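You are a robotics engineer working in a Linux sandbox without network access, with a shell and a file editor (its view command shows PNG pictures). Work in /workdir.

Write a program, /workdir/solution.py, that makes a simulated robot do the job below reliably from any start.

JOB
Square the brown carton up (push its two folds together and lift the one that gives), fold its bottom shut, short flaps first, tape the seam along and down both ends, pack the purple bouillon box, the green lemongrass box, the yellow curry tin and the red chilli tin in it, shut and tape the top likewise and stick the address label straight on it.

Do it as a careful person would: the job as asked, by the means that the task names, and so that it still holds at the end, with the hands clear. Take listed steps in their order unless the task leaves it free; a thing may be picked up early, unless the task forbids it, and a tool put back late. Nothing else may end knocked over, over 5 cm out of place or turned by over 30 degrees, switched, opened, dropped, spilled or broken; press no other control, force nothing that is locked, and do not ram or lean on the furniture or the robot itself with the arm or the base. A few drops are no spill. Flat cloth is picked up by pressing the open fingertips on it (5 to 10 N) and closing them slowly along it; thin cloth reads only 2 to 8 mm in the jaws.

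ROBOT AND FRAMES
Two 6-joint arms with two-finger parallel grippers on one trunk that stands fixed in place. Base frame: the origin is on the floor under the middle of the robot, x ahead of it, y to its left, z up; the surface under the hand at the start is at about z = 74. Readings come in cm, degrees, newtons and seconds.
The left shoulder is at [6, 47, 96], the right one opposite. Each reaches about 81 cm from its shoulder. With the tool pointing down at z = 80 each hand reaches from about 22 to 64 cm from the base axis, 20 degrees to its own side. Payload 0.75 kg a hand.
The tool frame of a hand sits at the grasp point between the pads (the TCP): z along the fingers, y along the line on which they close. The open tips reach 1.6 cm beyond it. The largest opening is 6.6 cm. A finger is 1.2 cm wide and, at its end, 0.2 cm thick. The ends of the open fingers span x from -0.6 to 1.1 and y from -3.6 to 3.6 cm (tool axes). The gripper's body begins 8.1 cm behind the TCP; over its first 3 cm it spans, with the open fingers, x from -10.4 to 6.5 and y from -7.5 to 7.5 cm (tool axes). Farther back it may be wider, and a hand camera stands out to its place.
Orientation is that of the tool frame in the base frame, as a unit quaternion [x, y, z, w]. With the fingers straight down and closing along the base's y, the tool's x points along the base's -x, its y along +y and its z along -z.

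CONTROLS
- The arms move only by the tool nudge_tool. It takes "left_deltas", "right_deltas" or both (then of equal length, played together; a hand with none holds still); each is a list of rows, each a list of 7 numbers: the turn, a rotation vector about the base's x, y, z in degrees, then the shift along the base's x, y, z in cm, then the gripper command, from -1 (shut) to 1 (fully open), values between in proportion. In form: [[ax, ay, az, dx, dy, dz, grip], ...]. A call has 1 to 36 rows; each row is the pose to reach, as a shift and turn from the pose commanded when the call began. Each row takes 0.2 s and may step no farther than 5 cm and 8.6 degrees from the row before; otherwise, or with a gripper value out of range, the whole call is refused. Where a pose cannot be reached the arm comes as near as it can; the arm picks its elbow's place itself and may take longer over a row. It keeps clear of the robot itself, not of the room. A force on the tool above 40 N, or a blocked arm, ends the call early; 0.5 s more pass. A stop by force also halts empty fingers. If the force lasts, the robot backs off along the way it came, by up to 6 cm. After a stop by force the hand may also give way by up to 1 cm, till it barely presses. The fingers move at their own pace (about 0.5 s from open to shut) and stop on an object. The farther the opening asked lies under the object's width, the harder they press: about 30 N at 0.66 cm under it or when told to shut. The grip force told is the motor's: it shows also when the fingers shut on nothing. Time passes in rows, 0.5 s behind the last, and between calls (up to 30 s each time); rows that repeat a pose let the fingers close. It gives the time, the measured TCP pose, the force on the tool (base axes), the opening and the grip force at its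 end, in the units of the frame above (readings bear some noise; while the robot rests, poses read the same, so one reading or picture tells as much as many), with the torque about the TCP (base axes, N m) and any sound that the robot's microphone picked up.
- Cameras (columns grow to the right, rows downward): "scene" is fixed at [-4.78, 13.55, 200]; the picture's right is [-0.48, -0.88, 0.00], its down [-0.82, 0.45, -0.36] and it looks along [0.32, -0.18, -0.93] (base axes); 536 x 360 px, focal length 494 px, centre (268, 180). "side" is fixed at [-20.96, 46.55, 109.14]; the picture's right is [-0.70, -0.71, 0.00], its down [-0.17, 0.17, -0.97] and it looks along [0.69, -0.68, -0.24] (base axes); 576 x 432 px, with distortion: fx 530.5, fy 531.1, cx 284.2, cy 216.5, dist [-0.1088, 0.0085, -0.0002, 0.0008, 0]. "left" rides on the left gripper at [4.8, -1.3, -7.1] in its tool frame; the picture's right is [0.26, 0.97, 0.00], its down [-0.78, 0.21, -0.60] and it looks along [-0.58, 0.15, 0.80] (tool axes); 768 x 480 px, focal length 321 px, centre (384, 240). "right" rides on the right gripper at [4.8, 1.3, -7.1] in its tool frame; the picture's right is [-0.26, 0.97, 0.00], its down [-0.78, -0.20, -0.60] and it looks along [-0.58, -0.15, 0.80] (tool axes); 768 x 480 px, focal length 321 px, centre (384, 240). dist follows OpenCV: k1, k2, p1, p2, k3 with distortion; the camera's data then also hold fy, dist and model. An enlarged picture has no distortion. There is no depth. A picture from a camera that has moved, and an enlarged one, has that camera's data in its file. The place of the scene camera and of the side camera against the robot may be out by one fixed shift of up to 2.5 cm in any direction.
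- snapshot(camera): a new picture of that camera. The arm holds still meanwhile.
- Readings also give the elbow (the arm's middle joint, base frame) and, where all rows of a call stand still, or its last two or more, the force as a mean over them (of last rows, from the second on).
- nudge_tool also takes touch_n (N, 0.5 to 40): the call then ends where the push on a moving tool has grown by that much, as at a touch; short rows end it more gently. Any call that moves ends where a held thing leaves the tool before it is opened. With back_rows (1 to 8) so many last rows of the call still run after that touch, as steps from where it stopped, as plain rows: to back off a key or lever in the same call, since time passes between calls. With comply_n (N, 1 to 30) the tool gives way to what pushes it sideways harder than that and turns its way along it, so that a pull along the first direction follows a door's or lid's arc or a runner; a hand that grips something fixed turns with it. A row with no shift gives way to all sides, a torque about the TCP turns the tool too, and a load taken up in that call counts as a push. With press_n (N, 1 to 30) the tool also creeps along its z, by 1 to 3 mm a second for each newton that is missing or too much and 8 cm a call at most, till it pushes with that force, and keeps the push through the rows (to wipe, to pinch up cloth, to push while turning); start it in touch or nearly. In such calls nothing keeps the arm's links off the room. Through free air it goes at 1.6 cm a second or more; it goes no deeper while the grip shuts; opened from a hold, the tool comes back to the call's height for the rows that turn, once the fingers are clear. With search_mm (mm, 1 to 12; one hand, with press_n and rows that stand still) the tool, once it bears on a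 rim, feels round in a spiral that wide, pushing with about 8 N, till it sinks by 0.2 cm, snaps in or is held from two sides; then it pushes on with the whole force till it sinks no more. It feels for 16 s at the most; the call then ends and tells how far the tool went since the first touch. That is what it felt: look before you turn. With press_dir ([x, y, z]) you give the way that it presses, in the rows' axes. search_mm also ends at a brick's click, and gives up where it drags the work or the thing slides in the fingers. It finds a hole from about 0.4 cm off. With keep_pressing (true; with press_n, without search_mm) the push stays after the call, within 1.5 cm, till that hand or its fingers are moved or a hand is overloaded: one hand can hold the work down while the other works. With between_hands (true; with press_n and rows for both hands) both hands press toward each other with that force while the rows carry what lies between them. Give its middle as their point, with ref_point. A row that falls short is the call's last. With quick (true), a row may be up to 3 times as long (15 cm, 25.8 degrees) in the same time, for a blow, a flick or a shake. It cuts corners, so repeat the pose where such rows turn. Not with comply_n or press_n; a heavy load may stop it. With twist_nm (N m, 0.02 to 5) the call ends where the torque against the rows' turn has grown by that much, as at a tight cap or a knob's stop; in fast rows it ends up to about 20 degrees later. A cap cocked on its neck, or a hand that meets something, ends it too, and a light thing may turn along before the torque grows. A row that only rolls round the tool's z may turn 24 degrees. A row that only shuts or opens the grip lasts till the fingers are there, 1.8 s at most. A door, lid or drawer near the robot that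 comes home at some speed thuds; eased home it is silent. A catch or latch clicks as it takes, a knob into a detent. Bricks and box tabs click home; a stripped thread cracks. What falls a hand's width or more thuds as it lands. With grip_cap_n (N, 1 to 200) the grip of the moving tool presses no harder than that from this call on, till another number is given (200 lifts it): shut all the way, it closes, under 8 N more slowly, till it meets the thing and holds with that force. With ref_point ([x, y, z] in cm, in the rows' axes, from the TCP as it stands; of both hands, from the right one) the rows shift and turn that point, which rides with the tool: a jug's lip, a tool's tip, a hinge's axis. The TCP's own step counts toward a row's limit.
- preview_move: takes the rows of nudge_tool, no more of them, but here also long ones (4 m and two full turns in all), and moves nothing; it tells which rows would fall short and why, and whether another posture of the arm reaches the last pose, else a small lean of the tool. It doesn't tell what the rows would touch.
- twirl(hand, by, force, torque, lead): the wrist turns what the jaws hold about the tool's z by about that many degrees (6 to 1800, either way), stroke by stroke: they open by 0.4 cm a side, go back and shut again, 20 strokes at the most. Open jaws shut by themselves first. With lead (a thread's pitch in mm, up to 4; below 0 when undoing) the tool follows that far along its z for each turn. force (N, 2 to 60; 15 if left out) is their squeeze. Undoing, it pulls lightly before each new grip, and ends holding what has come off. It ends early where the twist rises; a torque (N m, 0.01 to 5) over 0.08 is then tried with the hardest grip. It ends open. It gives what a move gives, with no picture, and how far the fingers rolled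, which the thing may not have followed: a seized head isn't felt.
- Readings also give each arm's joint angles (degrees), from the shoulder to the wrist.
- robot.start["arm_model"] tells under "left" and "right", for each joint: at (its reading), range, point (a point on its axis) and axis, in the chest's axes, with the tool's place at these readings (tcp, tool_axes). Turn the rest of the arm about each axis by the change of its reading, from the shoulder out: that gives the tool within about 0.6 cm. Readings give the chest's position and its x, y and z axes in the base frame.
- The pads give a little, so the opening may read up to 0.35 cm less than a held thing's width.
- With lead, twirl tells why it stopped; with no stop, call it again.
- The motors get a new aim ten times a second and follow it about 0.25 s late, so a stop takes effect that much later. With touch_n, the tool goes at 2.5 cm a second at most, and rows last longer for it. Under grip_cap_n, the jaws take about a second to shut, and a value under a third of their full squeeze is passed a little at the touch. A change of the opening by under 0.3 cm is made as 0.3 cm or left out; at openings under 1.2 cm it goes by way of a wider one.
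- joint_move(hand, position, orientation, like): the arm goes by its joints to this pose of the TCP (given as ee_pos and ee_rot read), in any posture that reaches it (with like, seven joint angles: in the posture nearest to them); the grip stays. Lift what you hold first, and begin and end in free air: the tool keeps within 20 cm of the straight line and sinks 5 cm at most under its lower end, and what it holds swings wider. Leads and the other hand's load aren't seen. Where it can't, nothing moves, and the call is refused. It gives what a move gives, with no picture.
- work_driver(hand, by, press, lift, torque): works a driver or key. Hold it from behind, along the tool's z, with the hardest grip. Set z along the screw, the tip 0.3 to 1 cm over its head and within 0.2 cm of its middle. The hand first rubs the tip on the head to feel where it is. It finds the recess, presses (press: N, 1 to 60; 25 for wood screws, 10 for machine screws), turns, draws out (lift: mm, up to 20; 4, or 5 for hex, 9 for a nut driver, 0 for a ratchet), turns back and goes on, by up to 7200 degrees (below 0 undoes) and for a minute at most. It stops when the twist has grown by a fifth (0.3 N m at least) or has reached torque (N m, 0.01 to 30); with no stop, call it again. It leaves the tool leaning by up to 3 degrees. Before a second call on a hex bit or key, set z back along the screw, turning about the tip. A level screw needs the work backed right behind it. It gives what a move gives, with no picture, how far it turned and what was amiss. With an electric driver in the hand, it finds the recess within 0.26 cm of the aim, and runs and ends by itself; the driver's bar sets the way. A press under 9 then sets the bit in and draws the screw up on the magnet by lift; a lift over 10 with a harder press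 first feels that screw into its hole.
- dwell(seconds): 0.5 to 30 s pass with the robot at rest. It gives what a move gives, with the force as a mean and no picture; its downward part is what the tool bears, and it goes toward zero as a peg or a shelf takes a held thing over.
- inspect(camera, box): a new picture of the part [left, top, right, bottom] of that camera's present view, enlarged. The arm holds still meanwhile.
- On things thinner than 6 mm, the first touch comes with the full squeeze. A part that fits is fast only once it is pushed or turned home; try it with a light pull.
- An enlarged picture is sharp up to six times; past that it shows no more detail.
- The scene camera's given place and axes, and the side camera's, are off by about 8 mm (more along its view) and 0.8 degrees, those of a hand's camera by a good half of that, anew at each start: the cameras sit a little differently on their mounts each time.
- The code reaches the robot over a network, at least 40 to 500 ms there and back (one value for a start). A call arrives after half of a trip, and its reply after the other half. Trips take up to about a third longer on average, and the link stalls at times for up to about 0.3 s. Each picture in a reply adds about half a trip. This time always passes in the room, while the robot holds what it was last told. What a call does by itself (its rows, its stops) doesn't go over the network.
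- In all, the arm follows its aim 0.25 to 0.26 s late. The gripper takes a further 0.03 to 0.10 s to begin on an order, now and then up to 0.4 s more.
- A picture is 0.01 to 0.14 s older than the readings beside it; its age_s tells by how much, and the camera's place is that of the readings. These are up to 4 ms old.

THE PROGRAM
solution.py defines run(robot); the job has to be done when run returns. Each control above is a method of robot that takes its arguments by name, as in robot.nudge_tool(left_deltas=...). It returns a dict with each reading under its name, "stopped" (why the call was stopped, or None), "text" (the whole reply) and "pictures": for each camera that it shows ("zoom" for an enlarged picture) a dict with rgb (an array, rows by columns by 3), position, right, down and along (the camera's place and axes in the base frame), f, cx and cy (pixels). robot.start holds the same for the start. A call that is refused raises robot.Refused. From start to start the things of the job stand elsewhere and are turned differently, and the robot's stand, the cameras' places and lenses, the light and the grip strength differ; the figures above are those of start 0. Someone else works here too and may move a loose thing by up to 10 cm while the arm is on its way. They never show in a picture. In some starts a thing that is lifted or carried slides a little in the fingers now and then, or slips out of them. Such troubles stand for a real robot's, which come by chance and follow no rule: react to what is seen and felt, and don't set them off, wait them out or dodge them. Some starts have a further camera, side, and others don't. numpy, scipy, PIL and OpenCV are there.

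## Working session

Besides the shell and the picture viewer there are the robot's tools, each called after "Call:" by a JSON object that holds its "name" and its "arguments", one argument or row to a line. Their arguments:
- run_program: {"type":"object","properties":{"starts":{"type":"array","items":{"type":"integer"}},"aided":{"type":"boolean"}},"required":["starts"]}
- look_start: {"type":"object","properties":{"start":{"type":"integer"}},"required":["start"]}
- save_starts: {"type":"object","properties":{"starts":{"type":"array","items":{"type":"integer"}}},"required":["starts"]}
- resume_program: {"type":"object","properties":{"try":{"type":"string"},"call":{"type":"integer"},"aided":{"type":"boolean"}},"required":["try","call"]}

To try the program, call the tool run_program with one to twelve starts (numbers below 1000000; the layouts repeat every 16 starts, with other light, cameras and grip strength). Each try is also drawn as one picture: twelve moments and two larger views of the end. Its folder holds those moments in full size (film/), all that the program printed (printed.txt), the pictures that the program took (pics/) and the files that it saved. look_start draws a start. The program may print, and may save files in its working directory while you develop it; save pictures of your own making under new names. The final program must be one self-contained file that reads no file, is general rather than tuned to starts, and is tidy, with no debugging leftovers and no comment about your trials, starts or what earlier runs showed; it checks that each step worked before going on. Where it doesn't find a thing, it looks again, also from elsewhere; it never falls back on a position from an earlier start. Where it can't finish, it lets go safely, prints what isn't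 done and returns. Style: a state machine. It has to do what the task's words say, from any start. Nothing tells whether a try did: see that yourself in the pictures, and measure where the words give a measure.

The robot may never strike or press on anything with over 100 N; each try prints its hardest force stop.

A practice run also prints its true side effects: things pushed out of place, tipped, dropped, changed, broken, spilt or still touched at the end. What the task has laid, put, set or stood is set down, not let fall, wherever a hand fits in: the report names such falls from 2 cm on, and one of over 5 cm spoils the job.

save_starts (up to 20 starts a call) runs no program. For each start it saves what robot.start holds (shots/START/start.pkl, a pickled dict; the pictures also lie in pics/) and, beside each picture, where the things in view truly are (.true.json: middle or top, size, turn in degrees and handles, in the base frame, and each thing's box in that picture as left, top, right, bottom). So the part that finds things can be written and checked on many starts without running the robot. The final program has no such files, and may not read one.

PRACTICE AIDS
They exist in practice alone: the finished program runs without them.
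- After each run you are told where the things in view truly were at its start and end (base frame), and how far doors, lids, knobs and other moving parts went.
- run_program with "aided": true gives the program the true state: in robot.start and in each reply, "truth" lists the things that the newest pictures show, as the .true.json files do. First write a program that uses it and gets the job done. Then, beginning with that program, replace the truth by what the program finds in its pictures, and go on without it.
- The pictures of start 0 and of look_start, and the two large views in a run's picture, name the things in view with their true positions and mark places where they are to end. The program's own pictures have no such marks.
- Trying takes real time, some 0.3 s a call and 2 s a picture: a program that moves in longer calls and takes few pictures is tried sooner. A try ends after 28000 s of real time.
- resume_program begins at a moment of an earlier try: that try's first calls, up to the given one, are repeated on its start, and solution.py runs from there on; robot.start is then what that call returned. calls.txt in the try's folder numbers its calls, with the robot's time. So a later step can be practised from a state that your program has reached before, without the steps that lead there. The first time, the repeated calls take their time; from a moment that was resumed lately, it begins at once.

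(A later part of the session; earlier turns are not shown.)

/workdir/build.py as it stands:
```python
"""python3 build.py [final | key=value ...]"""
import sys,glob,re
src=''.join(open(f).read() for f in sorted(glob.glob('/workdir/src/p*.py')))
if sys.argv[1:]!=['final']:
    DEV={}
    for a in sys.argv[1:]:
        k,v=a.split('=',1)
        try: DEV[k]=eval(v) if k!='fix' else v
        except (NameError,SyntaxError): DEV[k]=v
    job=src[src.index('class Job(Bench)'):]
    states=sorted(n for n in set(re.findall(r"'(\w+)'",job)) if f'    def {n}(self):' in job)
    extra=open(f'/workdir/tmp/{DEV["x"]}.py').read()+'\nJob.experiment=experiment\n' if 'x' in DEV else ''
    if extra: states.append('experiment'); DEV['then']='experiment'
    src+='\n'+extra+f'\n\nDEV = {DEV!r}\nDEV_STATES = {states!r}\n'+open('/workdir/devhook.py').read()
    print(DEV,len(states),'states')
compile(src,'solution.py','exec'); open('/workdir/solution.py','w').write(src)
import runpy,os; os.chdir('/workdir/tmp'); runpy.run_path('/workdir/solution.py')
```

```bash
cd /workdir && python3 build.py final && cp solution.py tmp/solution_175.py && rm -rf tmp/src_175 && cp -r src tmp/src_175 && python3 -m pyflakes solution.py 2>&1 | head; grep -c "" solution.py; grep -n "DEV\|open(\|pickle" solution.py | head
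```

```text
python3.13: No module named pyflakes
2413
```

Call:
{"name": "run_program", "arguments": {
  "starts": [226,227,228,229,230,231,232,233,234,235,236,240],
  "aided": false
}}

```text
start 226: the program ran to its end; ended at 1088 s after 760 calls; force stops 0; side effects: none; picture: runs/175_start226/film.png
truly, at the start (base frame, cm): brown carton middle [41.9, -12.8, 74.2], turned -96.0 degrees; purple bouillon box middle [27.1, 11.5, 75.6], turned -2.0 degrees; brown carton inside top [37.4, -12.4, 81.8], turned -96.0 degrees; green lemongrass box middle [29.8, 23.0, 75.7], turned 155.0 degrees; yellow curry tin middle [44.5, 10.6, 75.9], turned -79.0 degrees; red chilli tin middle [46.4, 19.6, 75.8], turned -160.0 degrees; address label middle [55.1, 8.5, 81.5], turned -84.0 degrees; brown carton left bottom flap middle [33.8, -8.4, 74.8], turned to 0.0 degrees (shut 90.0, open 0.0); brown carton front bottom flap middle [33.1, -11.9, 74.2], turned to 0.0 degrees (shut 90.0, open 0.0); brown carton left wall middle [42.3, -9.4, 74.8], turned to 2.0 degrees (shut 90.0, open 0.0); brown carton back bottom flap middle [31.4, -26.8, 75.1], turned to 0.0 degrees (shut 90.0, open 0.0); brown carton left top flap middle [50.7, -10.3, 74.8], turned to 0.0 degrees (shut 90.0, open 0.0); brown carton back wall middle [40.2, -27.7, 75.1], turned to 178.0 degrees (shut 90.0, open 0.0); brown carton front top flap middle [50.7, -13.8, 74.2], turned to 0.0 degrees (shut 90.0, open 0.0); brown carton back top flap middle [49.0, -28.7, 75.1], turned to 0.0 degrees (shut 90.0, open 0.0); blue toothpick holder middle [26.2, 33.5, 76.9], turned -90.0 degrees
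truly, at the end (base frame, cm): brown carton middle [46.8, -7.9, 79.2], turned -44.0 degrees; purple bouillon box middle [44.2, -10.8, 76.3], turned 140.0 degrees; brown carton inside top [41.5, -13.4, 74.8], turned -44.0 degrees; green lemongrass box middle [39.1, -16.2, 76.4], turned -44.0 degrees; yellow curry tin middle [44.5, -9.5, 79.8], turned -2.0 degrees; red chilli tin middle [39.1, -16.2, 79.9], turned 98.0 degrees; address label middle [44.0, -11.6, 84.5], turned -134.0 degrees; wooden leg middle [36.1, -68.8, 78.0], turned -90.0 degrees; wooden leg middle [36.1, -63.2, 78.0], turned -90.0 degrees; wooden leg middle [36.1, -74.4, 78.0], turned -90.0 degrees; wooden leg middle [36.1, -80.0, 78.0], turned -90.0 degrees; thumb nut middle [29.1, -66.9, 74.6], turned -90.0 degrees; thumb nut middle [29.1, -72.5, 74.6], turned -90.0 degrees; thumb nut middle [29.1, -61.3, 74.6], turned -90.0 degrees; green dip pot middle [26.2, 57.2, 75.8], turned -90.0 degrees; broth cup lid middle [33.4, 53.0, 75.4], turned -90.0 degrees
truly, parts that move: brown carton left bottom flap turns from 90 (shut) to 0 (open) degrees: 0 at the start, 0 to 155.8 on the way, 89.7 at the end; brown carton front bottom flap turns from 90 (shut) to 0 (open) degrees: 0 at the start, -0.8 to 90.4 on the way, 90 at the end; brown carton left wall turns from 90 (shut) to 0 (open) degrees: 2 at the start, 2 to 135 on the way, 87.5 at the end; brown carton back bottom flap turns from 90 (shut) to 0 (open) degrees: 0 at the start, -27.5 to 90.5 on the way, 90 at the end; brown carton left top flap turns from 90 (shut) to 0 (open) degrees: 0 at the start, 0 to 157.6 on the way, 96.1 at the end; brown carton back wall turns from 90 (shut) to 0 (open) degrees: 178 at the start, 45 to 178 on the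 way, 92.5 at the end; brown carton front top flap turns from 90 (shut) to 0 (open) degrees: 0 at the start, -53.1 to 90.5 on the way, 90.5 at the end; brown carton back top flap turns from 90 (shut) to 0 (open) degrees: 0 at the start, -54.3 to 90.4 on the way, 90.3 at the end
The carton is packed, taped and labelled.

start 227: the program ran to its end; ended at 1028 s after 764 calls; force stops 0; side effects: none; picture: runs/175_start227/film.png
truly, at the start (base frame, cm): brown carton middle [37.2, -6.5, 74.2], turned -88.0 degrees; purple bouillon box middle [46.4, 21.8, 75.6], turned 165.0 degrees; brown carton inside top [32.8, -6.7, 81.8], turned -88.0 degrees; green lemongrass box middle [31.7, 21.8, 75.7], turned -159.0 degrees; yellow curry tin middle [35.4, 10.9, 75.9], turned 41.0 degrees; red chilli tin middle [56.0, -1.8, 75.8], turned 156.0 degrees; address label middle [58.0, 18.8, 81.5], turned -80.0 degrees; brown carton front bottom flap middle [28.3, -6.8, 74.2], turned to 0.0 degrees (shut 90.0, open 0.0); brown carton back wall middle [37.7, -21.5, 75.1], turned to 178.0 degrees (shut 90.0, open 0.0); brown carton back bottom flap middle [28.8, -21.8, 75.1], turned to 0.0 degrees (shut 90.0, open 0.0); brown carton left bottom flap middle [28.6, -3.3, 74.8], turned to 0.0 degrees (shut 90.0, open 0.0); brown carton left wall middle [37.1, -3.0, 74.8], turned to 2.0 degrees (shut 90.0, open 0.0); brown carton front top flap middle [46.1, -6.3, 74.2], turned to 0.0 degrees (shut 90.0, open 0.0); brown carton back top flap middle [46.6, -21.2, 75.1], turned to 0.0 degrees (shut 90.0, open 0.0); brown carton left top flap middle [45.6, -2.8, 74.8], turned to 0.0 degrees (shut 90.0, open 0.0); blue toothpick holder middle [26.2, 38.5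, 76.9], turned -90.0 degrees
truly, at the end (base frame, cm): brown carton middle [46.7, -7.0, 79.2], turned -44.0 degrees; purple bouillon box middle [43.4, -9.7, 76.3], turned 143.0 degrees; brown carton inside top [41.3, -12.5, 74.8], turned -44.0 degrees; green lemongrass box middle [39.1, -15.5, 76.4], turned -44.0 degrees; yellow curry tin middle [44.3, -9.9, 79.8], turned 137.0 degrees; red chilli tin middle [38.9, -15.4, 79.9], turned 109.0 degrees; address label middle [43.5, -10.9, 84.5], turned -135.0 degrees; wooden leg middle [36.1, -69.4, 78.0], turned -90.0 degrees; wooden leg middle [36.1, -63.8, 78.0], turned -90.0 degrees; wooden leg middle [36.1, -75.0, 78.0], turned -90.0 degrees; wooden leg middle [36.1, -58.2, 78.0], turned -90.0 degrees; green dip pot middle [26.2, 62.2, 75.8], turned -90.0 degrees; thumb nut middle [29.1, -67.5, 74.6], turned -90.0 degrees; thumb nut middle [29.1, -61.9, 74.6], turned -90.0 degrees; snuffer lid middle [27.1, -75.4, 75.1], turned -90.0 degrees; broth cup lid middle [33.4, 58.0, 75.4], turned -90.0 degrees
truly, parts that move: brown carton front bottom flap turns from 90 (shut) to 0 (open) degrees: 0 at the start, -1.4 to 90.3 on the way, 90 at the end; brown carton back wall turns from 90 (shut) to 0 (open) degrees: 178 at the start, 45 to 178 on the way, 92.5 at the end; brown carton back bottom flap turns from 90 (shut) to 0 (open) degrees: 0 at the start, -33.7 to 90.4 on the way, 90 at the end; brown carton left bottom flap turns from 90 (shut) to 0 (open) degrees: 0 at the start, 0 to 153.7 on the way, 89.7 at the end; brown carton left wall turns from 90 (shut) to 0 (open) degrees: 2 at the start, 2 to 135 on the way, 87.5 at the end; brown carton front top flap turns from 90 (shut) to 0 (open) degrees: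 0 at the start, -53.8 to 90.4 on the way, 90.3 at the end; brown carton back top flap turns from 90 (shut) to 0 (open) degrees: 0 at the start, -53 to 90.4 on the way, 90.3 at the end; brown carton left top flap turns from 90 (shut) to 0 (open) degrees: 0 at the start, 0 to 158 on the way, 90 at the end
The carton is packed, taped and labelled.

start 228: the program ran to its end; ended at 1224 s after 856 calls; force stops 0; side effects: none; picture: runs/175_start228/film.png
truly, at the start (base frame, cm): brown carton middle [38.2, -7.2, 74.2], turned -80.0 degrees; purple bouillon box middle [37.1, 15.9, 75.6], turned -93.0 degrees; brown carton inside top [33.8, -8.0, 81.8], turned -80.0 degrees; green lemongrass box middle [35.2, 26.6, 75.7], turned -9.0 degrees; yellow curry tin middle [47.3, 11.6, 75.9], turned 154.0 degrees; red chilli tin middle [47.1, 21.9, 75.8], turned 43.0 degrees; address label middle [57.5, 16.6, 81.5], turned -80.0 degrees; brown carton left bottom flap middle [29.2, -5.3, 74.8], turned to 0.0 degrees (shut 90.0, open 0.0); brown carton front bottom flap middle [29.4, -8.8, 74.2], turned to 0.0 degrees (shut 90.0, open 0.0); brown carton left wall middle [37.5, -3.8, 74.8], turned to 2.0 degrees (shut 90.0, open 0.0); brown carton back bottom flap middle [32.1, -23.6, 75.1], turned to 0.0 degrees (shut 90.0, open 0.0); brown carton back wall middle [40.8, -22.0, 75.1], turned to 178.0 degrees (shut 90.0, open 0.0); brown carton left top flap middle [45.9, -2.3, 74.8], turned to 0.0 degrees (shut 90.0, open 0.0); brown carton front top flap middle [46.9, -5.7, 74.2], turned to 0.0 degrees (shut 90.0, open 0.0); brown carton right bottom flap middle [33.1, -27.0, 74.4], turned to -0.0 degrees (shut 90.0, open 0.0); brown carton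 right wall middle [41.4, -25.5, 74.4], turned to 2.0 degrees (shut 90.0, open 0.0)
truly, at the end (base frame, cm): brown carton middle [46.1, -8.7, 79.2], turned -44.0 degrees; purple bouillon box middle [44.4, -11.5, 76.3], turned 132.0 degrees; brown carton inside top [40.8, -14.3, 74.8], turned -44.0 degrees; green lemongrass box middle [39.1, -17.0, 76.4], turned -44.0 degrees; yellow curry tin middle [43.9, -11.3, 79.8], turned 49.0 degrees; red chilli tin middle [38.3, -16.9, 79.9], turned 122.0 degrees; address label middle [42.8, -12.6, 84.6], turned -134.0 degrees; wooden leg middle [41.1, -69.4, 78.0], turned -90.0 degrees; wooden leg middle [41.1, -63.8, 78.0], turned -90.0 degrees; wooden leg middle [41.1, -75.0, 78.0], turned -90.0 degrees; green dip pot middle [31.2, 62.2, 75.8], turned -90.0 degrees; wooden leg middle [41.1, -58.2, 78.0], turned -90.0 degrees; thumb nut middle [34.1, -67.5, 74.6], turned -90.0 degrees; snuffer lid middle [32.1, -75.4, 75.1], turned -90.0 degrees; thumb nut middle [34.1, -61.9, 74.6], turned -90.0 degrees; broth cup lid middle [38.4, 58.0, 75.4], turned -90.0 degrees
truly, parts that move: brown carton left bottom flap turns from 90 (shut) to 0 (open) degrees: 0 at the start, 0 to 155.9 on the way, 89.7 at the end; brown carton front bottom flap turns from 90 (shut) to 0 (open) degrees: 0 at the start, -0.3 to 90.4 on the way, 90 at the end; brown carton left wall turns from 90 (shut) to 0 (open) degrees: 2 at the start, 2 to 135 on the way, 87.5 at the end; brown carton back bottom flap turns from 90 (shut) to 0 (open) degrees: 0 at the start, -27.6 to 90.4 on the way, 90 at the end; brown carton back wall turns from 90 (shut) to 0 (open) degrees: 178 at the start, 45 to 178 on the way, 92.5 at the end; brown carton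 left top flap turns from 90 (shut) to 0 (open) degrees: 0 at the start, 0 to 156.8 on the way, 96.5 at the end; brown carton front top flap turns from 90 (shut) to 0 (open) degrees: 0 at the start, -52 to 90.5 on the way, 90.5 at the end; brown carton right bottom flap turns from 90 (shut) to 0 (open) degrees: -0 at the start, -0.2 to 157.4 on the way, 89.7 at the end
check_tape: the tape does not cover the seam and both ends
pack: stopped in row 4 (left hand): the held thing left the tool; the commanded pose is now the measured one
The carton is packed, taped and labelled.

start 229: the program ran to its end; ended at 1111 s after 832 calls; force stops 0; side effects: none; picture: runs/175_start229/film.png
truly, at the start (base frame, cm): brown carton middle [37.3, -12.5, 74.2], turned -80.0 degrees; purple bouillon box middle [39.0, 12.4, 75.6], turned 7.0 degrees; brown carton inside top [32.9, -13.3, 81.8], turned -80.0 degrees; green lemongrass box middle [26.5, 11.8, 75.7], turned 120.0 degrees; yellow curry tin middle [43.1, 4.2, 75.9], turned -90.0 degrees; red chilli tin middle [56.9, -12.1, 75.8], turned -135.0 degrees; address label middle [57.0, 12.3, 81.5], turned -114.0 degrees; brown carton left wall middle [36.7, -9.1, 74.8], turned to 2.0 degrees (shut 90.0, open 0.0); brown carton back wall middle [39.9, -27.3, 75.1], turned to 178.0 degrees (shut 90.0, open 0.0); brown carton front top flap middle [46.0, -11.0, 74.2], turned to 0.0 degrees (shut 90.0, open 0.0); brown carton front bottom flap middle [28.5, -14.1, 74.2], turned to 0.0 degrees (shut 90.0, open 0.0); brown carton left top flap middle [45.0, -7.6, 74.8], turned to 0.0 degrees (shut 90.0, open 0.0); brown carton left bottom flap middle [28.3, -10.5, 74.8], turned to 0.0 degrees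 (shut 90.0, open 0.0); brown carton back top flap middle [48.7, -25.7, 75.1], turned to 0.0 degrees (shut 90.0, open 0.0); brown carton back bottom flap middle [31.2, -28.8, 75.1], turned to 0.0 degrees (shut 90.0, open 0.0); blue toothpick holder middle [26.2, 28.5, 76.9], turned -90.0 degrees
truly, at the end (base frame, cm): brown carton middle [47.3, -6.9, 79.2], turned -44.0 degrees; purple bouillon box middle [44.0, -9.6, 76.3], turned 139.0 degrees; brown carton inside top [42.0, -12.5, 74.8], turned -44.0 degrees; green lemongrass box middle [39.7, -15.3, 76.4], turned 136.0 degrees; yellow curry tin middle [45.2, -8.8, 79.8], turned -11.0 degrees; red chilli tin middle [40.1, -15.3, 79.9], turned 178.0 degrees; address label middle [44.6, -10.6, 84.5], turned -133.0 degrees; wooden leg middle [36.1, -68.2, 78.0], turned -90.0 degrees; wooden leg middle [36.1, -73.8, 78.0], turned -90.0 degrees; wooden leg middle [36.1, -79.4, 78.0], turned -90.0 degrees; thumb nut middle [29.1, -66.3, 74.6], turned -90.0 degrees; thumb nut middle [29.1, -71.9, 74.6], turned -90.0 degrees; wooden leg middle [36.1, -85.0, 78.0], turned -90.0 degrees; thumb nut middle [29.1, -77.5, 74.6], turned -90.0 degrees; green dip pot middle [26.2, 52.2, 75.8], turned -90.0 degrees; steel drip dish middle [49.6, -68.5, 75.0], turned -90.0 degrees
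truly, parts that move: brown carton left wall turns from 90 (shut) to 0 (open) degrees: 2 at the start, 2 to 135 on the way, 87.5 at the end; brown carton back wall turns from 90 (shut) to 0 (open) degrees: 178 at the start, 45 to 178 on the way, 92.5 at the end; brown carton front top flap turns from 90 (shut) to 0 (open) degrees: 0 at the start, -53.1 to 90.4 on the way, 90.4 at the end; brown carton front bottom flap turns from 90 (shut) to 0 (open) degrees: 0 at the start, 0 to 90.4 on the way, 90 at the end; brown carton left top flap turns from 90 (shut) to 0 (open) degrees: 0 at the start, 0 to 153.6 on the way, 92.2 at the end; brown carton left bottom flap turns from 90 (shut) to 0 (open) degrees: 0 at the start, 0 to 156.9 on the way, 89.7 at the end; brown carton back top flap turns from 90 (shut) to 0 (open) degrees: 0 at the start, -53.4 to 90.4 on the way, 90.3 at the end; brown carton back bottom flap turns from 90 (shut) to 0 (open) degrees: 0 at the start, -30.7 to 90.4 on the way, 90 at the end
pack: the purple bouillon box is not where it was
The carton is packed, taped and labelled.

start 230: the program ran to its end; ended at 1085 s after 785 calls; force stops 0; side effects: none; picture: runs/175_start230/film.png
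truly, at the start (base frame, cm): brown carton middle [37.5, -5.0, 74.2], turned -102.0 degrees; purple bouillon box middle [31.8, 18.1, 75.6], turned 37.0 degrees; brown carton inside top [33.2, -4.1, 81.8], turned -102.0 degrees; green lemongrass box middle [44.8, 26.2, 75.7], turned -152.0 degrees; yellow curry tin middle [45.3, 13.7, 75.9], turned 52.0 degrees; red chilli tin middle [55.3, 8.2, 75.8], turned 130.0 degrees; address label middle [60.6, 20.3, 81.5], turned -89.0 degrees; brown carton left wall middle [38.2, -1.6, 74.8], turned to 2.0 degrees (shut 90.0, open 0.0); brown carton front bottom flap middle [28.8, -3.2, 74.2], turned to 0.0 degrees (shut 90.0, open 0.0); brown carton left bottom flap middle [29.9, 0.1, 74.8], turned to 0.0 degrees (shut 90.0, open 0.0); brown carton back wall middle [34.4, -19.7, 75.1], turned to 178.0 degrees (shut 90.0, open 0.0); brown carton back bottom flap middle [25.7, -17.9, 75.1], turned to 0.0 degrees (shut 90.0, open 0.0); brown carton front top flap middle [46.2, -6.9, 74.2], turned to 0.0 degrees (shut 90.0, open 0.0); brown carton left top flap middle [46.6, -3.4, 74.8], turned to 0.0 degrees (shut 90.0, open 0.0); brown carton right wall middle [33.7, -23.2, 74.4], turned to 2.0 degrees (shut 90.0, open 0.0); brown carton back top flap middle [43.1, -21.5, 75.1], turned to 0.0 degrees (shut 90.0, open 0.0)
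truly, at the end (base frame, cm): brown carton middle [45.4, -8.3, 79.2], turned -45.0 degrees; purple bouillon box middle [42.5, -12.5, 76.3], turned 133.0 degrees; brown carton inside top [40.0, -13.7, 74.8], turned -45.0 degrees; green lemongrass box middle [37.5, -17.4, 76.4], turned -51.0 degrees; yellow curry tin middle [41.8, -13.4, 79.8], turned 119.0 degrees; red chilli tin middle [37.6, -17.7, 79.9], turned -150.0 degrees; address label middle [42.9, -11.9, 84.5], turned -134.0 degrees; wooden leg middle [36.1, -63.8, 78.0], turned -90.0 degrees; wooden leg middle [36.1, -58.2, 78.0], turned -90.0 degrees; green dip pot middle [26.2, 62.2, 75.8], turned -90.0 degrees; thumb nut middle [29.1, -61.9, 74.6], turned -90.0 degrees; broth cup lid middle [33.4, 58.0, 75.4], turned -90.0 degrees; thumb nut middle [29.1, -56.3, 74.6], turned -90.0 degrees; yellow dip pot middle [26.2, 53.5, 75.8], turned -90.0 degrees; white salt shaker middle [33.4, 49.0, 76.8], turned -90.0 degrees; black support ring middle [50.1, -74.5, 74.5], turned -90.0 degrees
truly, parts that move: brown carton left wall turns from 90 (shut) to 0 (open) degrees: 2 at the start, 2 to 135 on the way, 87.5 at the end; brown carton front bottom flap turns from 90 (shut) to 0 (open) degrees: 0 at the start, -1 to 90.4 on the way, 90 at the end; brown carton left bottom flap turns from 90 (shut) to 0 (open) degrees: 0 at the start, 0 to 154.9 on the way, 89.7 at the end; brown carton back wall turns from 90 (shut) to 0 (open) degrees: 178 at the start, 45 to 178 on the way, 92.5 at the end; brown carton back bottom flap turns from 90 (shut) to 0 (open) degrees: 0 at the start, -25.3 to 90.5 on the way, 90 at the end; brown carton front top flap turns from 90 (shut) to 0 (open) degrees: 0 at the start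, -52.5 to 90.4 on the way, 90.4 at the end; brown carton left top flap turns from 90 (shut) to 0 (open) degrees: 0 at the start, 0 to 153.9 on the way, 91.8 at the end; brown carton right wall turns from 90 (shut) to 0 (open) degrees: 2 at the start, 2 to 89.2 on the way, 87.5 at the end
pack: the yellow curry tin is not where it was
return_gun: stopped in row 3 (right hand): the held thing left the tool; the commanded pose is now the measured one
The carton is packed, taped and labelled.

start 231: the program ran to its end; ended at 1170 s after 858 calls; force stops 0; side effects: none; picture: runs/175_start231/film.png
truly, at the start (base frame, cm): purple bouillon box middle [26.9, -7.8, 75.6], turned 107.0 degrees; brown carton inside top [45.0, -16.5, 81.8], turned -107.0 degrees; green lemongrass box middle [26.4, 12.0, 75.7], turned -57.0 degrees; yellow curry tin middle [42.3, 2.2, 75.9], turned -106.0 degrees; red chilli tin middle [44.3, 13.0, 75.8], turned 22.0 degrees; address label middle [55.7, 8.0, 81.5], turned -66.0 degrees; brown carton front bottom flap middle [40.8, -15.1, 74.2], turned to 0.0 degrees (shut 90.0, open 0.0); brown carton left bottom flap middle [42.2, -11.9, 74.8], turned to 0.0 degrees (shut 90.0, open 0.0); brown carton back bottom flap middle [36.3, -29.5, 75.1], turned to 0.0 degrees (shut 90.0, open 0.0); brown carton left wall middle [50.3, -14.4, 74.8], turned to 2.0 degrees (shut 90.0, open 0.0); blue toothpick holder middle [26.2, 28.5, 76.9], turned -90.0 degrees; brown carton back wall middle [44.8, -32.1, 75.1], turned to 178.0 degrees (shut 90.0, open 0.0); brown carton right bottom flap middle [35.6, -32.9, 74.4], turned to -0.0 degrees (shut 90.0, open 0.0); black pepper shaker middle [33.4, 31.5, 76.8],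 turned -90.0 degrees; brown carton right wall middle [43.7, -35.5, 74.4], turned to 2.0 degrees (shut 90.0, open 0.0); label feeder middle [58.1, 9.0, 77.7], turned -66.0 degrees
truly, at the end (base frame, cm): brown carton middle [51.1, -12.5, 79.2], turned -52.0 degrees; purple bouillon box middle [48.0, -15.1, 76.3], turned -54.0 degrees; brown carton inside top [45.1, -17.3, 74.8], turned -52.0 degrees; green lemongrass box middle [42.7, -20.2, 76.4], turned 128.0 degrees; yellow curry tin middle [48.7, -14.0, 79.8], turned 140.0 degrees; red chilli tin middle [42.9, -19.3, 79.9], turned 109.0 degrees; address label middle [47.8, -16.4, 84.5], turned -143.0 degrees; wooden leg middle [36.1, -68.2, 78.0], turned -90.0 degrees; wooden leg middle [36.1, -73.8, 78.0], turned -90.0 degrees; wooden leg middle [36.1, -79.4, 78.0], turned -90.0 degrees; thumb nut middle [29.1, -71.9, 74.6], turned -90.0 degrees; thumb nut middle [29.1, -66.3, 74.6], turned -90.0 degrees; wooden leg middle [36.1, -85.0, 78.0], turned -90.0 degrees; green dip pot middle [26.2, 52.2, 75.8], turned -90.0 degrees; snuffer lid middle [27.1, -85.4, 75.1], turned -90.0 degrees; steel drip dish middle [49.6, -68.5, 75.0], turned -90.0 degrees
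truly, parts that move: brown carton front bottom flap turns from 90 (shut) to 0 (open) degrees: 0 at the start, -1.4 to 90.4 on the way, 90 at the end; brown carton left bottom flap turns from 90 (shut) to 0 (open) degrees: 0 at the start, 0 to 155.6 on the way, 89.7 at the end; brown carton back bottom flap turns from 90 (shut) to 0 (open) degrees: 0 at the start, -26 to 90.5 on the way, 90 at the end; brown carton left wall turns from 90 (shut) to 0 (open) degrees: 2 at the start, 2 to 135 on the way, 87.5 at the end; brown carton back wall turns from 90 (shut) to 0 (open) degrees: 178 at the start, 45 to 178 on the way, 92.5 at the end; brown carton right bottom flap turns from 90 (shut) to 0 (open) degrees: -0 at the start, -0.1 to 158.7 on the way, 89.7 at the end; brown carton right wall turns from 90 (shut) to 0 (open) degrees: 2 at the start, 2 to 89.5 on the way, 87.5 at the end; brown carton left top flap turns from 90 (shut) to 0 (open) degrees: 0 at the start, 0 to 153.2 on the way, 91.3 at the end
return_gun: stopped in row 35 (right hand): the held thing left the tool; the commanded pose is now the measured one
pack: stopped in row 4 (right hand): the held thing left the tool; the commanded pose is now the measured one
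The carton is packed, taped and labelled.

start 232: the program ran to its end; ended at 1111 s after 734 calls; force stops 0; side effects: none; picture: runs/175_start232/film.png
truly, at the start (base frame, cm): brown carton middle [43.1, -2.4, 74.2], turned -76.0 degrees; purple bouillon box middle [36.5, 14.4, 75.6], turned 177.0 degrees; brown carton inside top [38.8, -3.4, 81.8], turned -76.0 degrees; green lemongrass box middle [39.8, 23.9, 75.7], turned 159.0 degrees; yellow curry tin middle [52.4, 16.5, 75.9], turned -108.0 degrees; red chilli tin middle [52.5, 27.1, 75.8], turned 156.0 degrees; address label middle [62.8, 21.5, 81.5], turned -105.0 degrees; brown carton front bottom flap middle [34.5, -4.5, 74.2], turned to 0.0 degrees (shut 90.0, open 0.0); brown carton left bottom flap middle [34.1, -1.0, 74.8], turned to 0.0 degrees (shut 90.0, open 0.0); brown carton back bottom flap middle [38.0, -19.0, 75.1], turned to 0.0 degrees (shut 90.0, open 0.0); brown carton left wall middle [42.3, 1.0, 74.8], turned to 2.0 degrees (shut 90.0, open 0.0); brown carton back wall middle [46.6, -17.0, 75.1], turned to 178.0 degrees (shut 90.0, open 0.0); blue toothpick holder middle [36.2, 43.5, 76.9], turned -90.0 degrees; black pepper shaker middle [43.4, 46.5, 76.8], turned -90.0 degrees; brown carton left top flap middle [50.6, 3.0, 74.8], turned to 0.0 degrees (shut 90.0, open 0.0); brown carton front top flap middle [51.8, -0.3, 74.2], turned to 0.0 degrees (shut 90.0, open 0.0)
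truly, at the end (base frame, cm): brown carton middle [46.8, -8.3, 79.2], turned -44.0 degrees; purple bouillon box middle [44.8, -11.1, 76.3], turned 127.0 degrees; brown carton inside top [41.4, -13.8, 74.8], turned -44.0 degrees; green lemongrass box middle [39.2, -16.2, 76.4], turned -45.0 degrees; yellow curry tin middle [44.8, -10.2, 79.8], turned -53.0 degrees; red chilli tin middle [39.1, -16.3, 79.9], turned 50.0 degrees; address label middle [44.4, -11.7, 84.5], turned -134.0 degrees; wooden leg middle [46.1, -70.0, 78.0], turned -90.0 degrees; wooden leg middle [46.1, -64.4, 78.0], turned -90.0 degrees; snuffer lid middle [37.1, -70.4, 75.1], turned -90.0 degrees; thumb nut middle [39.1, -62.5, 74.6], turned -90.0 degrees; brass flame cover middle [38.1, -78.8, 74.9], turned -90.0 degrees; wooden leg middle [46.1, -58.8, 78.0], turned -90.0 degrees; thumb nut middle [39.1, -56.9, 74.6], turned -90.0 degrees; wooden leg middle [46.1, -53.2, 78.0], turned -90.0 degrees; thumb nut middle [39.1, -51.3, 74.6], turned -90.0 degrees
truly, parts that move: brown carton front bottom flap turns from 90 (shut) to 0 (open) degrees: 0 at the start, -0.3 to 90.4 on the way, 90 at the end; brown carton left bottom flap turns from 90 (shut) to 0 (open) degrees: 0 at the start, 0 to 154.2 on the way, 89.7 at the end; brown carton back bottom flap turns from 90 (shut) to 0 (open) degrees: 0 at the start, -29 to 90.5 on the way, 90 at the end; brown carton left wall turns from 90 (shut) to 0 (open) degrees: 2 at the start, 2 to 135 on the way, 87.5 at the end; brown carton back wall turns from 90 (shut) to 0 (open) degrees: 178 at the start, 45 to 178 on the way, 92.5 at the end; brown carton left top flap turns from 90 (shut) to 0 (open) degrees: 0 at the start, 0 to 152.7 on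 the way, 92.5 at the end; brown carton front top flap turns from 90 (shut) to 0 (open) degrees: 0 at the start, -52.7 to 90.4 on the way, 90.4 at the end; brown carton back top flap turns from 90 (shut) to 0 (open) degrees: 0 at the start, -53.8 to 90.5 on the way, 90.4 at the end
pack: the yellow curry tin is not where it was
The carton is packed, taped and labelled.

start 233: the program ran to its end; ended at 1345 s after 814 calls; force stops 0; side effects: none; picture: runs/175_start233/film.png
truly, at the start (base frame, cm): brown carton middle [48.3, -12.5, 74.2], turned -102.0 degrees; purple bouillon box middle [27.0, -9.3, 75.6], turned -124.0 degrees; brown carton inside top [43.9, -11.6, 81.8], turned -102.0 degrees; green lemongrass box middle [29.4, 8.9, 75.7], turned 153.0 degrees; yellow curry tin middle [44.8, 7.2, 75.9], turned -115.0 degrees; red chilli tin middle [36.9, 17.5, 75.8], turned 82.0 degrees; address label middle [56.7, 9.0, 81.5], turned -103.0 degrees; brown carton front bottom flap middle [39.6, -10.6, 74.2], turned to 0.0 degrees (shut 90.0, open 0.0); brown carton left bottom flap middle [40.7, -7.3, 74.8], turned to 0.0 degrees (shut 90.0, open 0.0); brown carton back bottom flap middle [36.5, -25.3, 75.1], turned to 0.0 degrees (shut 90.0, open 0.0); brown carton right bottom flap middle [36.1, -28.8, 74.4], turned to -0.0 degrees (shut 90.0, open 0.0); brown carton left wall middle [49.0, -9.1, 74.8], turned to 2.0 degrees (shut 90.0, open 0.0); brown carton back wall middle [45.2, -27.2, 75.1], turned to 178.0 degrees (shut 90.0, open 0.0); blue toothpick holder middle [26.2, 28.5, 76.9], turned -90.0 degrees; brown carton left top flap middle [57.3, -10.8, 74.8], turned to 0.0 degrees (shut 90.0, open 0.0); brown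 carton front top flap middle [57.0, -14.3, 74.2], turned to 0.0 degrees (shut 90.0, open 0.0)
truly, at the end (base frame, cm): brown carton middle [47.4, -8.1, 79.2], turned -44.0 degrees; purple bouillon box middle [44.2, -11.1, 76.3], turned -43.0 degrees; brown carton inside top [42.0, -13.5, 74.8], turned -44.0 degrees; green lemongrass box middle [38.7, -15.6, 76.4], turned -45.0 degrees; yellow curry tin middle [44.1, -10.9, 79.8], turned -38.0 degrees; red chilli tin middle [39.0, -16.7, 79.9], turned -24.0 degrees; address label middle [44.7, -11.7, 84.5], turned -134.0 degrees; wooden leg middle [36.1, -68.2, 78.0], turned -90.0 degrees; wooden leg middle [36.1, -73.8, 78.0], turned -90.0 degrees; wooden leg middle [36.1, -79.4, 78.0], turned -90.0 degrees; thumb nut middle [29.1, -66.3, 74.6], turned -90.0 degrees; thumb nut middle [29.1, -71.9, 74.6], turned -90.0 degrees; wooden leg middle [36.1, -85.0, 78.0], turned -90.0 degrees; thumb nut middle [29.1, -77.5, 74.6], turned -90.0 degrees; snuffer lid middle [27.1, -85.4, 75.1], turned -90.0 degrees; steel drip dish middle [49.6, -68.5, 75.0], turned -90.0 degrees
truly, parts that move: brown carton front bottom flap turns from 90 (shut) to 0 (open) degrees: 0 at the start, -0.3 to 90.4 on the way, 90 at the end; brown carton left bottom flap turns from 90 (shut) to 0 (open) degrees: 0 at the start, 0 to 152.5 on the way, 89.7 at the end; brown carton back bottom flap turns from 90 (shut) to 0 (open) degrees: 0 at the start, -27 to 90.4 on the way, 90 at the end; brown carton right bottom flap turns from 90 (shut) to 0 (open) degrees: -0 at the start, -0.1 to 156 on the way, 89.7 at the end; brown carton left wall turns from 90 (shut) to 0 (open) degrees: 2 at the start, 2 to 135 on the way, 87.5 at the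 end; brown carton back wall turns from 90 (shut) to 0 (open) degrees: 178 at the start, 45 to 178 on the way, 92.5 at the end; brown carton left top flap turns from 90 (shut) to 0 (open) degrees: 0 at the start, 0 to 139.1 on the way, 90 at the end; brown carton front top flap turns from 90 (shut) to 0 (open) degrees: 0 at the start, -53.1 to 90.4 on the way, 90.3 at the end
pack: stopped in row 4 (right hand): the held thing left the tool; the commanded pose is now the measured one
The carton is packed, taped and labelled.

start 234: the program ran to its end; ended at 1358 s after 829 calls; force stops 0; side effects: none; picture: runs/175_start234/film.png
truly, at the start (base frame, cm): brown carton middle [32.7, -17.0, 74.2], turned -61.0 degrees; purple bouillon box middle [28.0, 6.3, 75.6], turned -37.0 degrees; brown carton inside top [28.8, -19.2, 81.8], turned -61.0 degrees; green lemongrass box middle [30.4, 16.5, 75.7], turned 3.0 degrees; yellow curry tin middle [50.6, 1.6, 75.9], turned 10.0 degrees; red chilli tin middle [39.7, 4.4, 75.8], turned 39.0 degrees; address label middle [57.0, 13.5, 81.5], turned -88.0 degrees; brown carton back top flap middle [47.7, -25.9, 75.1], turned to 0.0 degrees (shut 90.0, open 0.0); brown carton back wall middle [39.9, -30.2, 75.1], turned to 178.0 degrees (shut 90.0, open 0.0); brown carton right top flap middle [49.0, -29.2, 74.4], turned to -0.0 degrees (shut 90.0, open 0.0); brown carton back bottom flap middle [32.1, -34.4, 75.1], turned to 0.0 degrees (shut 90.0, open 0.0); brown carton right bottom flap middle [34.1, -37.3, 74.4], turned to -0.0 degrees (shut 90.0, open 0.0); leaflet middle [69.8, -27.6, 87.3], turned -89.0 degrees; red tape gun middle [39.1, -51.2, 76.9], turned 9.0 degrees; brown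 carton front top flap middle [40.5, -12.8, 74.2], turned to 0.0 degrees (shut 90.0, open 0.0); brown carton left top flap middle [38.5, -9.9, 74.8], turned to 0.0 degrees (shut 90.0, open 0.0)
truly, at the end (base frame, cm): brown carton middle [47.0, -8.2, 79.2], turned -45.0 degrees; purple bouillon box middle [44.1, -10.1, 76.3], turned 143.0 degrees; brown carton inside top [41.5, -13.6, 74.8], turned -45.0 degrees; green lemongrass box middle [39.0, -16.1, 76.4], turned 137.0 degrees; yellow curry tin middle [45.2, -10.4, 79.8], turned -79.0 degrees; red chilli tin middle [39.4, -16.5, 79.9], turned -6.0 degrees; address label middle [44.1, -12.0, 84.5], turned -135.0 degrees; wooden leg middle [36.1, -68.2, 78.0], turned -90.0 degrees; wooden leg middle [36.1, -73.8, 78.0], turned -90.0 degrees; wooden leg middle [36.1, -79.4, 78.0], turned -90.0 degrees; thumb nut middle [29.1, -66.3, 74.6], turned -90.0 degrees; wooden leg middle [36.1, -85.0, 78.0], turned -90.0 degrees; green dip pot middle [26.2, 52.2, 75.8], turned -90.0 degrees; snuffer lid middle [27.1, -85.4, 75.1], turned -90.0 degrees; red tape gun middle [40.1, -50.9, 76.9], turned 9.0 degrees; steel drip dish middle [49.6, -68.5, 75.0], turned -90.0 degrees
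truly, parts that move: brown carton back top flap turns from 90 (shut) to 0 (open) degrees: 0 at the start, -53.3 to 90.5 on the way, 90.4 at the end; brown carton back wall turns from 90 (shut) to 0 (open) degrees: 178 at the start, 45 to 178 on the way, 92.5 at the end; brown carton right top flap turns from 90 (shut) to 0 (open) degrees: -0 at the start, -0 to 158.6 on the way, 96.3 at the end; brown carton back bottom flap turns from 90 (shut) to 0 (open) degrees: 0 at the start, -31.7 to 90.4 on the way, 90 at the end; brown carton right bottom flap turns from 90 (shut) to 0 (open) degrees: -0 at the start, -0.2 to 157.6 on the way, 89.7 at the end; brown carton front top flap turns from 90 (shut) to 0 (open) degrees: 0 at the start, -54.4 to 90.4 on the way, 90.4 at the end; brown carton left top flap turns from 90 (shut) to 0 (open) degrees: 0 at the start, 0 to 152.5 on the way, 91.6 at the end; brown carton left wall turns from 90 (shut) to 0 (open) degrees: 2 at the start, 2 to 135 on the way, 87.5 at the end
check_tape: the tape does not cover the seam and both ends
The carton is packed, taped and labelled.

start 235: the program ran to its end; ended at 1082 s after 726 calls; force stops 0; side effects: none; picture: runs/175_start235/film.png
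truly, at the start (base frame, cm): brown carton middle [36.9, -10.5, 74.2], turned -75.0 degrees; purple bouillon box middle [36.1, 9.2, 75.6], turned -2.0 degrees; brown carton inside top [32.6, -11.6, 81.8], turned -75.0 degrees; green lemongrass box middle [32.8, 19.5, 75.7], turned -74.0 degrees; yellow curry tin middle [52.4, 10.1, 75.9], turned -25.0 degrees; red chilli tin middle [51.6, 21.8, 75.8], turned 17.0 degrees; address label middle [63.4, 15.3, 81.5], turned -101.0 degrees; brown carton left wall middle [36.0, -7.1, 74.8], turned to 2.0 degrees (shut 90.0, open 0.0); brown carton left bottom flap middle [27.8, -9.2, 74.8], turned to 0.0 degrees (shut 90.0, open 0.0); brown carton front bottom flap middle [28.3, -12.7, 74.2], turned to 0.0 degrees (shut 90.0, open 0.0); blue toothpick holder middle [31.2, 33.5, 76.9], turned -90.0 degrees; black pepper shaker middle [38.4, 36.5, 76.8], turned -90.0 degrees; brown carton left top flap middle [44.2, -4.9, 74.8], turned to 0.0 degrees (shut 90.0, open 0.0); brown carton back wall middle [40.7, -25.0, 75.1], turned to 178.0 degrees (shut 90.0, open 0.0); brown carton front top flap middle [45.5, -8.2, 74.2], turned to 0.0 degrees (shut 90.0, open 0.0); brown carton back bottom flap middle [32.1, -27.2, 75.1], turned to 0.0 degrees (shut 90.0, open 0.0)
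truly, at the end (base frame, cm): brown carton middle [46.0, -7.5, 79.2], turned -45.0 degrees; purple bouillon box middle [43.2, -10.2, 76.3], turned -36.0 degrees; brown carton inside top [40.6, -13.0, 74.8], turned -45.0 degrees; green lemongrass box middle [38.1, -15.5, 76.4], turned -45.0 degrees; yellow curry tin middle [43.3, -9.4, 79.8], turned 56.0 degrees; red chilli tin middle [38.5, -15.6, 79.9], turned 93.0 degrees; address label middle [43.2, -11.3, 84.5], turned -134.0 degrees; wooden leg middle [41.1, -68.8, 78.0], turned -90.0 degrees; wooden leg middle [41.1, -74.4, 78.0], turned -90.0 degrees; wooden leg middle [41.1, -63.2, 78.0], turned -90.0 degrees; wooden leg middle [41.1, -80.0, 78.0], turned -90.0 degrees; thumb nut middle [34.1, -66.9, 74.6], turned -90.0 degrees; thumb nut middle [34.1, -72.5, 74.6], turned -90.0 degrees; thumb nut middle [34.1, -61.3, 74.6], turned -90.0 degrees; green dip pot middle [31.2, 57.2, 75.8], turned -90.0 degrees; broth cup lid middle [38.4, 53.0, 75.4], turned -90.0 degrees
truly, parts that move: brown carton left wall turns from 90 (shut) to 0 (open) degrees: 2 at the start, 2 to 135 on the way, 87.5 at the end; brown carton left bottom flap turns from 90 (shut) to 0 (open) degrees: 0 at the start, 0 to 155 on the way, 89.7 at the end; brown carton front bottom flap turns from 90 (shut) to 0 (open) degrees: 0 at the start, -1.5 to 90.4 on the way, 90 at the end; brown carton left top flap turns from 90 (shut) to 0 (open) degrees: 0 at the start, 0 to 156.5 on the way, 95.3 at the end; brown carton back wall turns from 90 (shut) to 0 (open) degrees: 178 at the start, 45 to 178 on the way, 92.5 at the end; brown carton front top flap turns from 90 (shut) to 0 (open) degrees: 0 at the start, -54.2 to 90.5 on the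 way, 90.5 at the end; brown carton back bottom flap turns from 90 (shut) to 0 (open) degrees: 0 at the start, -27.9 to 90.5 on the way, 90 at the end; brown carton right wall turns from 90 (shut) to 0 (open) degrees: 2 at the start, 2 to 88.6 on the way, 87.5 at the end
The carton is packed, taped and labelled.

start 236: the program ran to its end; ended at 1076 s after 798 calls; force stops 0; side effects: none; picture: runs/175_start236/film.png
truly, at the start (base frame, cm): purple bouillon box middle [27.9, 3.5, 75.6], turned -11.0 degrees; brown carton inside top [40.3, -16.2, 81.8], turned -100.0 degrees; green lemongrass box middle [28.2, 14.9, 75.7], turned -58.0 degrees; yellow curry tin middle [42.8, 2.9, 75.9], turned -108.0 degrees; red chilli tin middle [41.8, 12.6, 75.8], turned 168.0 degrees; address label middle [52.9, 11.5, 81.5], turned -93.0 degrees; brown carton left bottom flap middle [36.9, -12.1, 74.8], turned to 0.0 degrees (shut 90.0, open 0.0); brown carton front bottom flap middle [35.9, -15.5, 74.2], turned to 0.0 degrees (shut 90.0, open 0.0); brown carton left wall middle [45.2, -13.5, 74.8], turned to 2.0 degrees (shut 90.0, open 0.0); brown carton back bottom flap middle [33.4, -30.3, 75.1], turned to 0.0 degrees (shut 90.0, open 0.0); brown carton back wall middle [42.2, -31.7, 75.1], turned to 178.0 degrees (shut 90.0, open 0.0); blue toothpick holder middle [26.2, 28.5, 76.9], turned -90.0 degrees; brown carton right bottom flap middle [33.2, -33.8, 74.4], turned to -0.0 degrees (shut 90.0, open 0.0); brown carton left top flap middle [53.6, -14.9, 74.8], turned to 0.0 degrees (shut 90.0, open 0.0); brown carton front top flap middle [53.4, -18.4, 74.2], turned to 0.0 degrees (shut 90.0, open 0.0); brown carton right wall middle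 [41.6, -35.2, 74.4], turned to 2.0 degrees (shut 90.0, open 0.0)
truly, at the end (base frame, cm): brown carton middle [46.7, -7.8, 79.2], turned -43.0 degrees; purple bouillon box middle [44.4, -11.0, 76.3], turned 143.0 degrees; brown carton inside top [41.6, -13.4, 74.8], turned -43.0 degrees; green lemongrass box middle [39.6, -16.4, 76.4], turned -41.0 degrees; yellow curry tin middle [45.2, -10.2, 79.8], turned 149.0 degrees; red chilli tin middle [39.9, -16.7, 79.9], turned 59.0 degrees; address label middle [44.4, -11.8, 84.5], turned -133.0 degrees; wooden leg middle [36.1, -68.2, 78.0], turned -90.0 degrees; wooden leg middle [36.1, -73.8, 78.0], turned -90.0 degrees; wooden leg middle [36.1, -79.4, 78.0], turned -90.0 degrees; thumb nut middle [29.1, -66.3, 74.6], turned -90.0 degrees; thumb nut middle [29.1, -71.9, 74.6], turned -90.0 degrees; wooden leg middle [36.1, -85.0, 78.0], turned -90.0 degrees; thumb nut middle [29.1, -77.5, 74.6], turned -90.0 degrees; green dip pot middle [26.2, 52.2, 75.8], turned -90.0 degrees; snuffer lid middle [27.1, -85.4, 75.1], turned -90.0 degrees
truly, parts that move: brown carton left bottom flap turns from 90 (shut) to 0 (open) degrees: 0 at the start, 0 to 149.6 on the way, 89.7 at the end; brown carton front bottom flap turns from 90 (shut) to 0 (open) degrees: 0 at the start, -1.5 to 90.3 on the way, 90 at the end; brown carton left wall turns from 90 (shut) to 0 (open) degrees: 2 at the start, 2 to 135 on the way, 87.5 at the end; brown carton back bottom flap turns from 90 (shut) to 0 (open) degrees: 0 at the start, -21 to 90.4 on the way, 90 at the end; brown carton back wall turns from 90 (shut) to 0 (open) degrees: 178 at the start, 45 to 178 on the way, 92.5 at the end; brown carton right bottom flap turns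 from 90 (shut) to 0 (open) degrees: -0 at the start, -1.1 to 154.8 on the way, 89.7 at the end; brown carton left top flap turns from 90 (shut) to 0 (open) degrees: 0 at the start, -0.1 to 155.7 on the way, 94.1 at the end; brown carton front top flap turns from 90 (shut) to 0 (open) degrees: 0 at the start, -53.8 to 90.5 on the way, 90.4 at the end
The carton is packed, taped and labelled.

start 240: the program ran to its end; ended at 1790 s after 1327 calls; force stops 0; side effects: st leaflet was pushed out of place; picture: runs/175_start240/film.png
truly, at the start (base frame, cm): brown carton middle [40.6, -16.9, 74.2], turned -94.0 degrees; purple bouillon box middle [26.2, 4.3, 75.6], turned 63.0 degrees; brown carton inside top [36.1, -16.6, 81.8], turned -94.0 degrees; green lemongrass box middle [30.8, 15.3, 75.7], turned -166.0 degrees; yellow curry tin middle [44.7, 1.9, 75.9], turned -104.0 degrees; red chilli tin middle [35.7, 1.9, 75.8], turned -130.0 degrees; address label middle [54.2, 8.5, 81.5], turned -88.0 degrees; brown carton back wall middle [39.4, -31.9, 75.1], turned to 178.0 degrees (shut 90.0, open 0.0); brown carton back top flap middle [48.2, -32.5, 75.1], turned to 0.0 degrees (shut 90.0, open 0.0); brown carton left wall middle [40.8, -13.4, 74.8], turned to 2.0 degrees (shut 90.0, open 0.0); brown carton front top flap middle [49.4, -17.6, 74.2], turned to 0.0 degrees (shut 90.0, open 0.0); brown carton back bottom flap middle [30.5, -31.2, 75.1], turned to 0.0 degrees (shut 90.0, open 0.0); brown carton left top flap middle [49.3, -14.1, 74.8], turned to 0.0 degrees (shut 90.0, open 0.0); brown carton front bottom flap middle [31.7, -16.2, 74.2], turned to 0.0 degrees (shut 90.0, open 0.0); brown carton left bottom flap middle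 [32.4, -12.8, 74.8], turned to 0.0 degrees (shut 90.0, open 0.0); blue toothpick holder middle [26.2, 28.5, 76.9], turned -90.0 degrees
truly, at the end (base frame, cm): brown carton middle [46.8, -8.8, 79.2], turned -41.0 degrees; purple bouillon box middle [44.6, -11.2, 76.3], turned -34.0 degrees; brown carton inside top [41.8, -14.6, 74.8], turned -41.0 degrees; green lemongrass box middle [39.5, -16.8, 76.4], turned -40.0 degrees; yellow curry tin middle [45.2, -11.1, 79.8], turned -123.0 degrees; red chilli tin middle [39.3, -17.0, 79.9], turned -178.0 degrees; address label middle [54.2, 8.5, 81.5], turned -88.0 degrees; wooden leg middle [36.1, -68.2, 78.0], turned -90.0 degrees; wooden leg middle [36.1, -73.8, 78.0], turned -90.0 degrees; wooden leg middle [36.1, -79.4, 78.0], turned -90.0 degrees; thumb nut middle [29.1, -66.3, 74.6], turned -90.0 degrees; thumb nut middle [29.1, -71.9, 74.6], turned -90.0 degrees; wooden leg middle [36.1, -85.0, 78.0], turned -90.0 degrees; thumb nut middle [29.1, -77.5, 74.6], turned -90.0 degrees; green dip pot middle [26.2, 52.2, 75.8], turned -90.0 degrees; snuffer lid middle [27.1, -85.4, 75.1], turned -90.0 degrees
truly, parts that move: brown carton back wall turns from 90 (shut) to 0 (open) degrees: 178 at the start, 45 to 178 on the way, 92.6 at the end; brown carton back top flap turns from 90 (shut) to 0 (open) degrees: 0 at the start, -53.5 to 90.5 on the way, 53.3 at the end; brown carton left wall turns from 90 (shut) to 0 (open) degrees: 2 at the start, 2 to 135 on the way, 87.4 at the end; brown carton front top flap turns from 90 (shut) to 0 (open) degrees: 0 at the start, -54.1 to 90.4 on the way, 53.3 at the end; brown carton back bottom flap turns from 90 (shut) to 0 (open) degrees: 0 at the start, -29.5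 to 90.4 on the way, 90 at the end; brown carton left top flap turns from 90 (shut) to 0 (open) degrees: 0 at the start, 0 to 156.2 on the way, 91.9 at the end; brown carton front bottom flap turns from 90 (shut) to 0 (open) degrees: 0 at the start, -1.5 to 90.3 on the way, 90 at the end; brown carton left bottom flap turns from 90 (shut) to 0 (open) degrees: 0 at the start, 0 to 154.4 on the way, 89.7 at the end
check_tape: the tape does not cover the seam and both ends
pack: the purple bouillon box is not where it was
fetch_gun: did not find the tape gun
fetch_gun: did not find the tape gun
fetch_gun: did not find the tape gun
fetch_gun: did not find the tape gun
fetch_gun: did not find the tape gun
fetch_gun: did not find the tape gun
Not done: tape its top, stick the label on, put the gun back.
```

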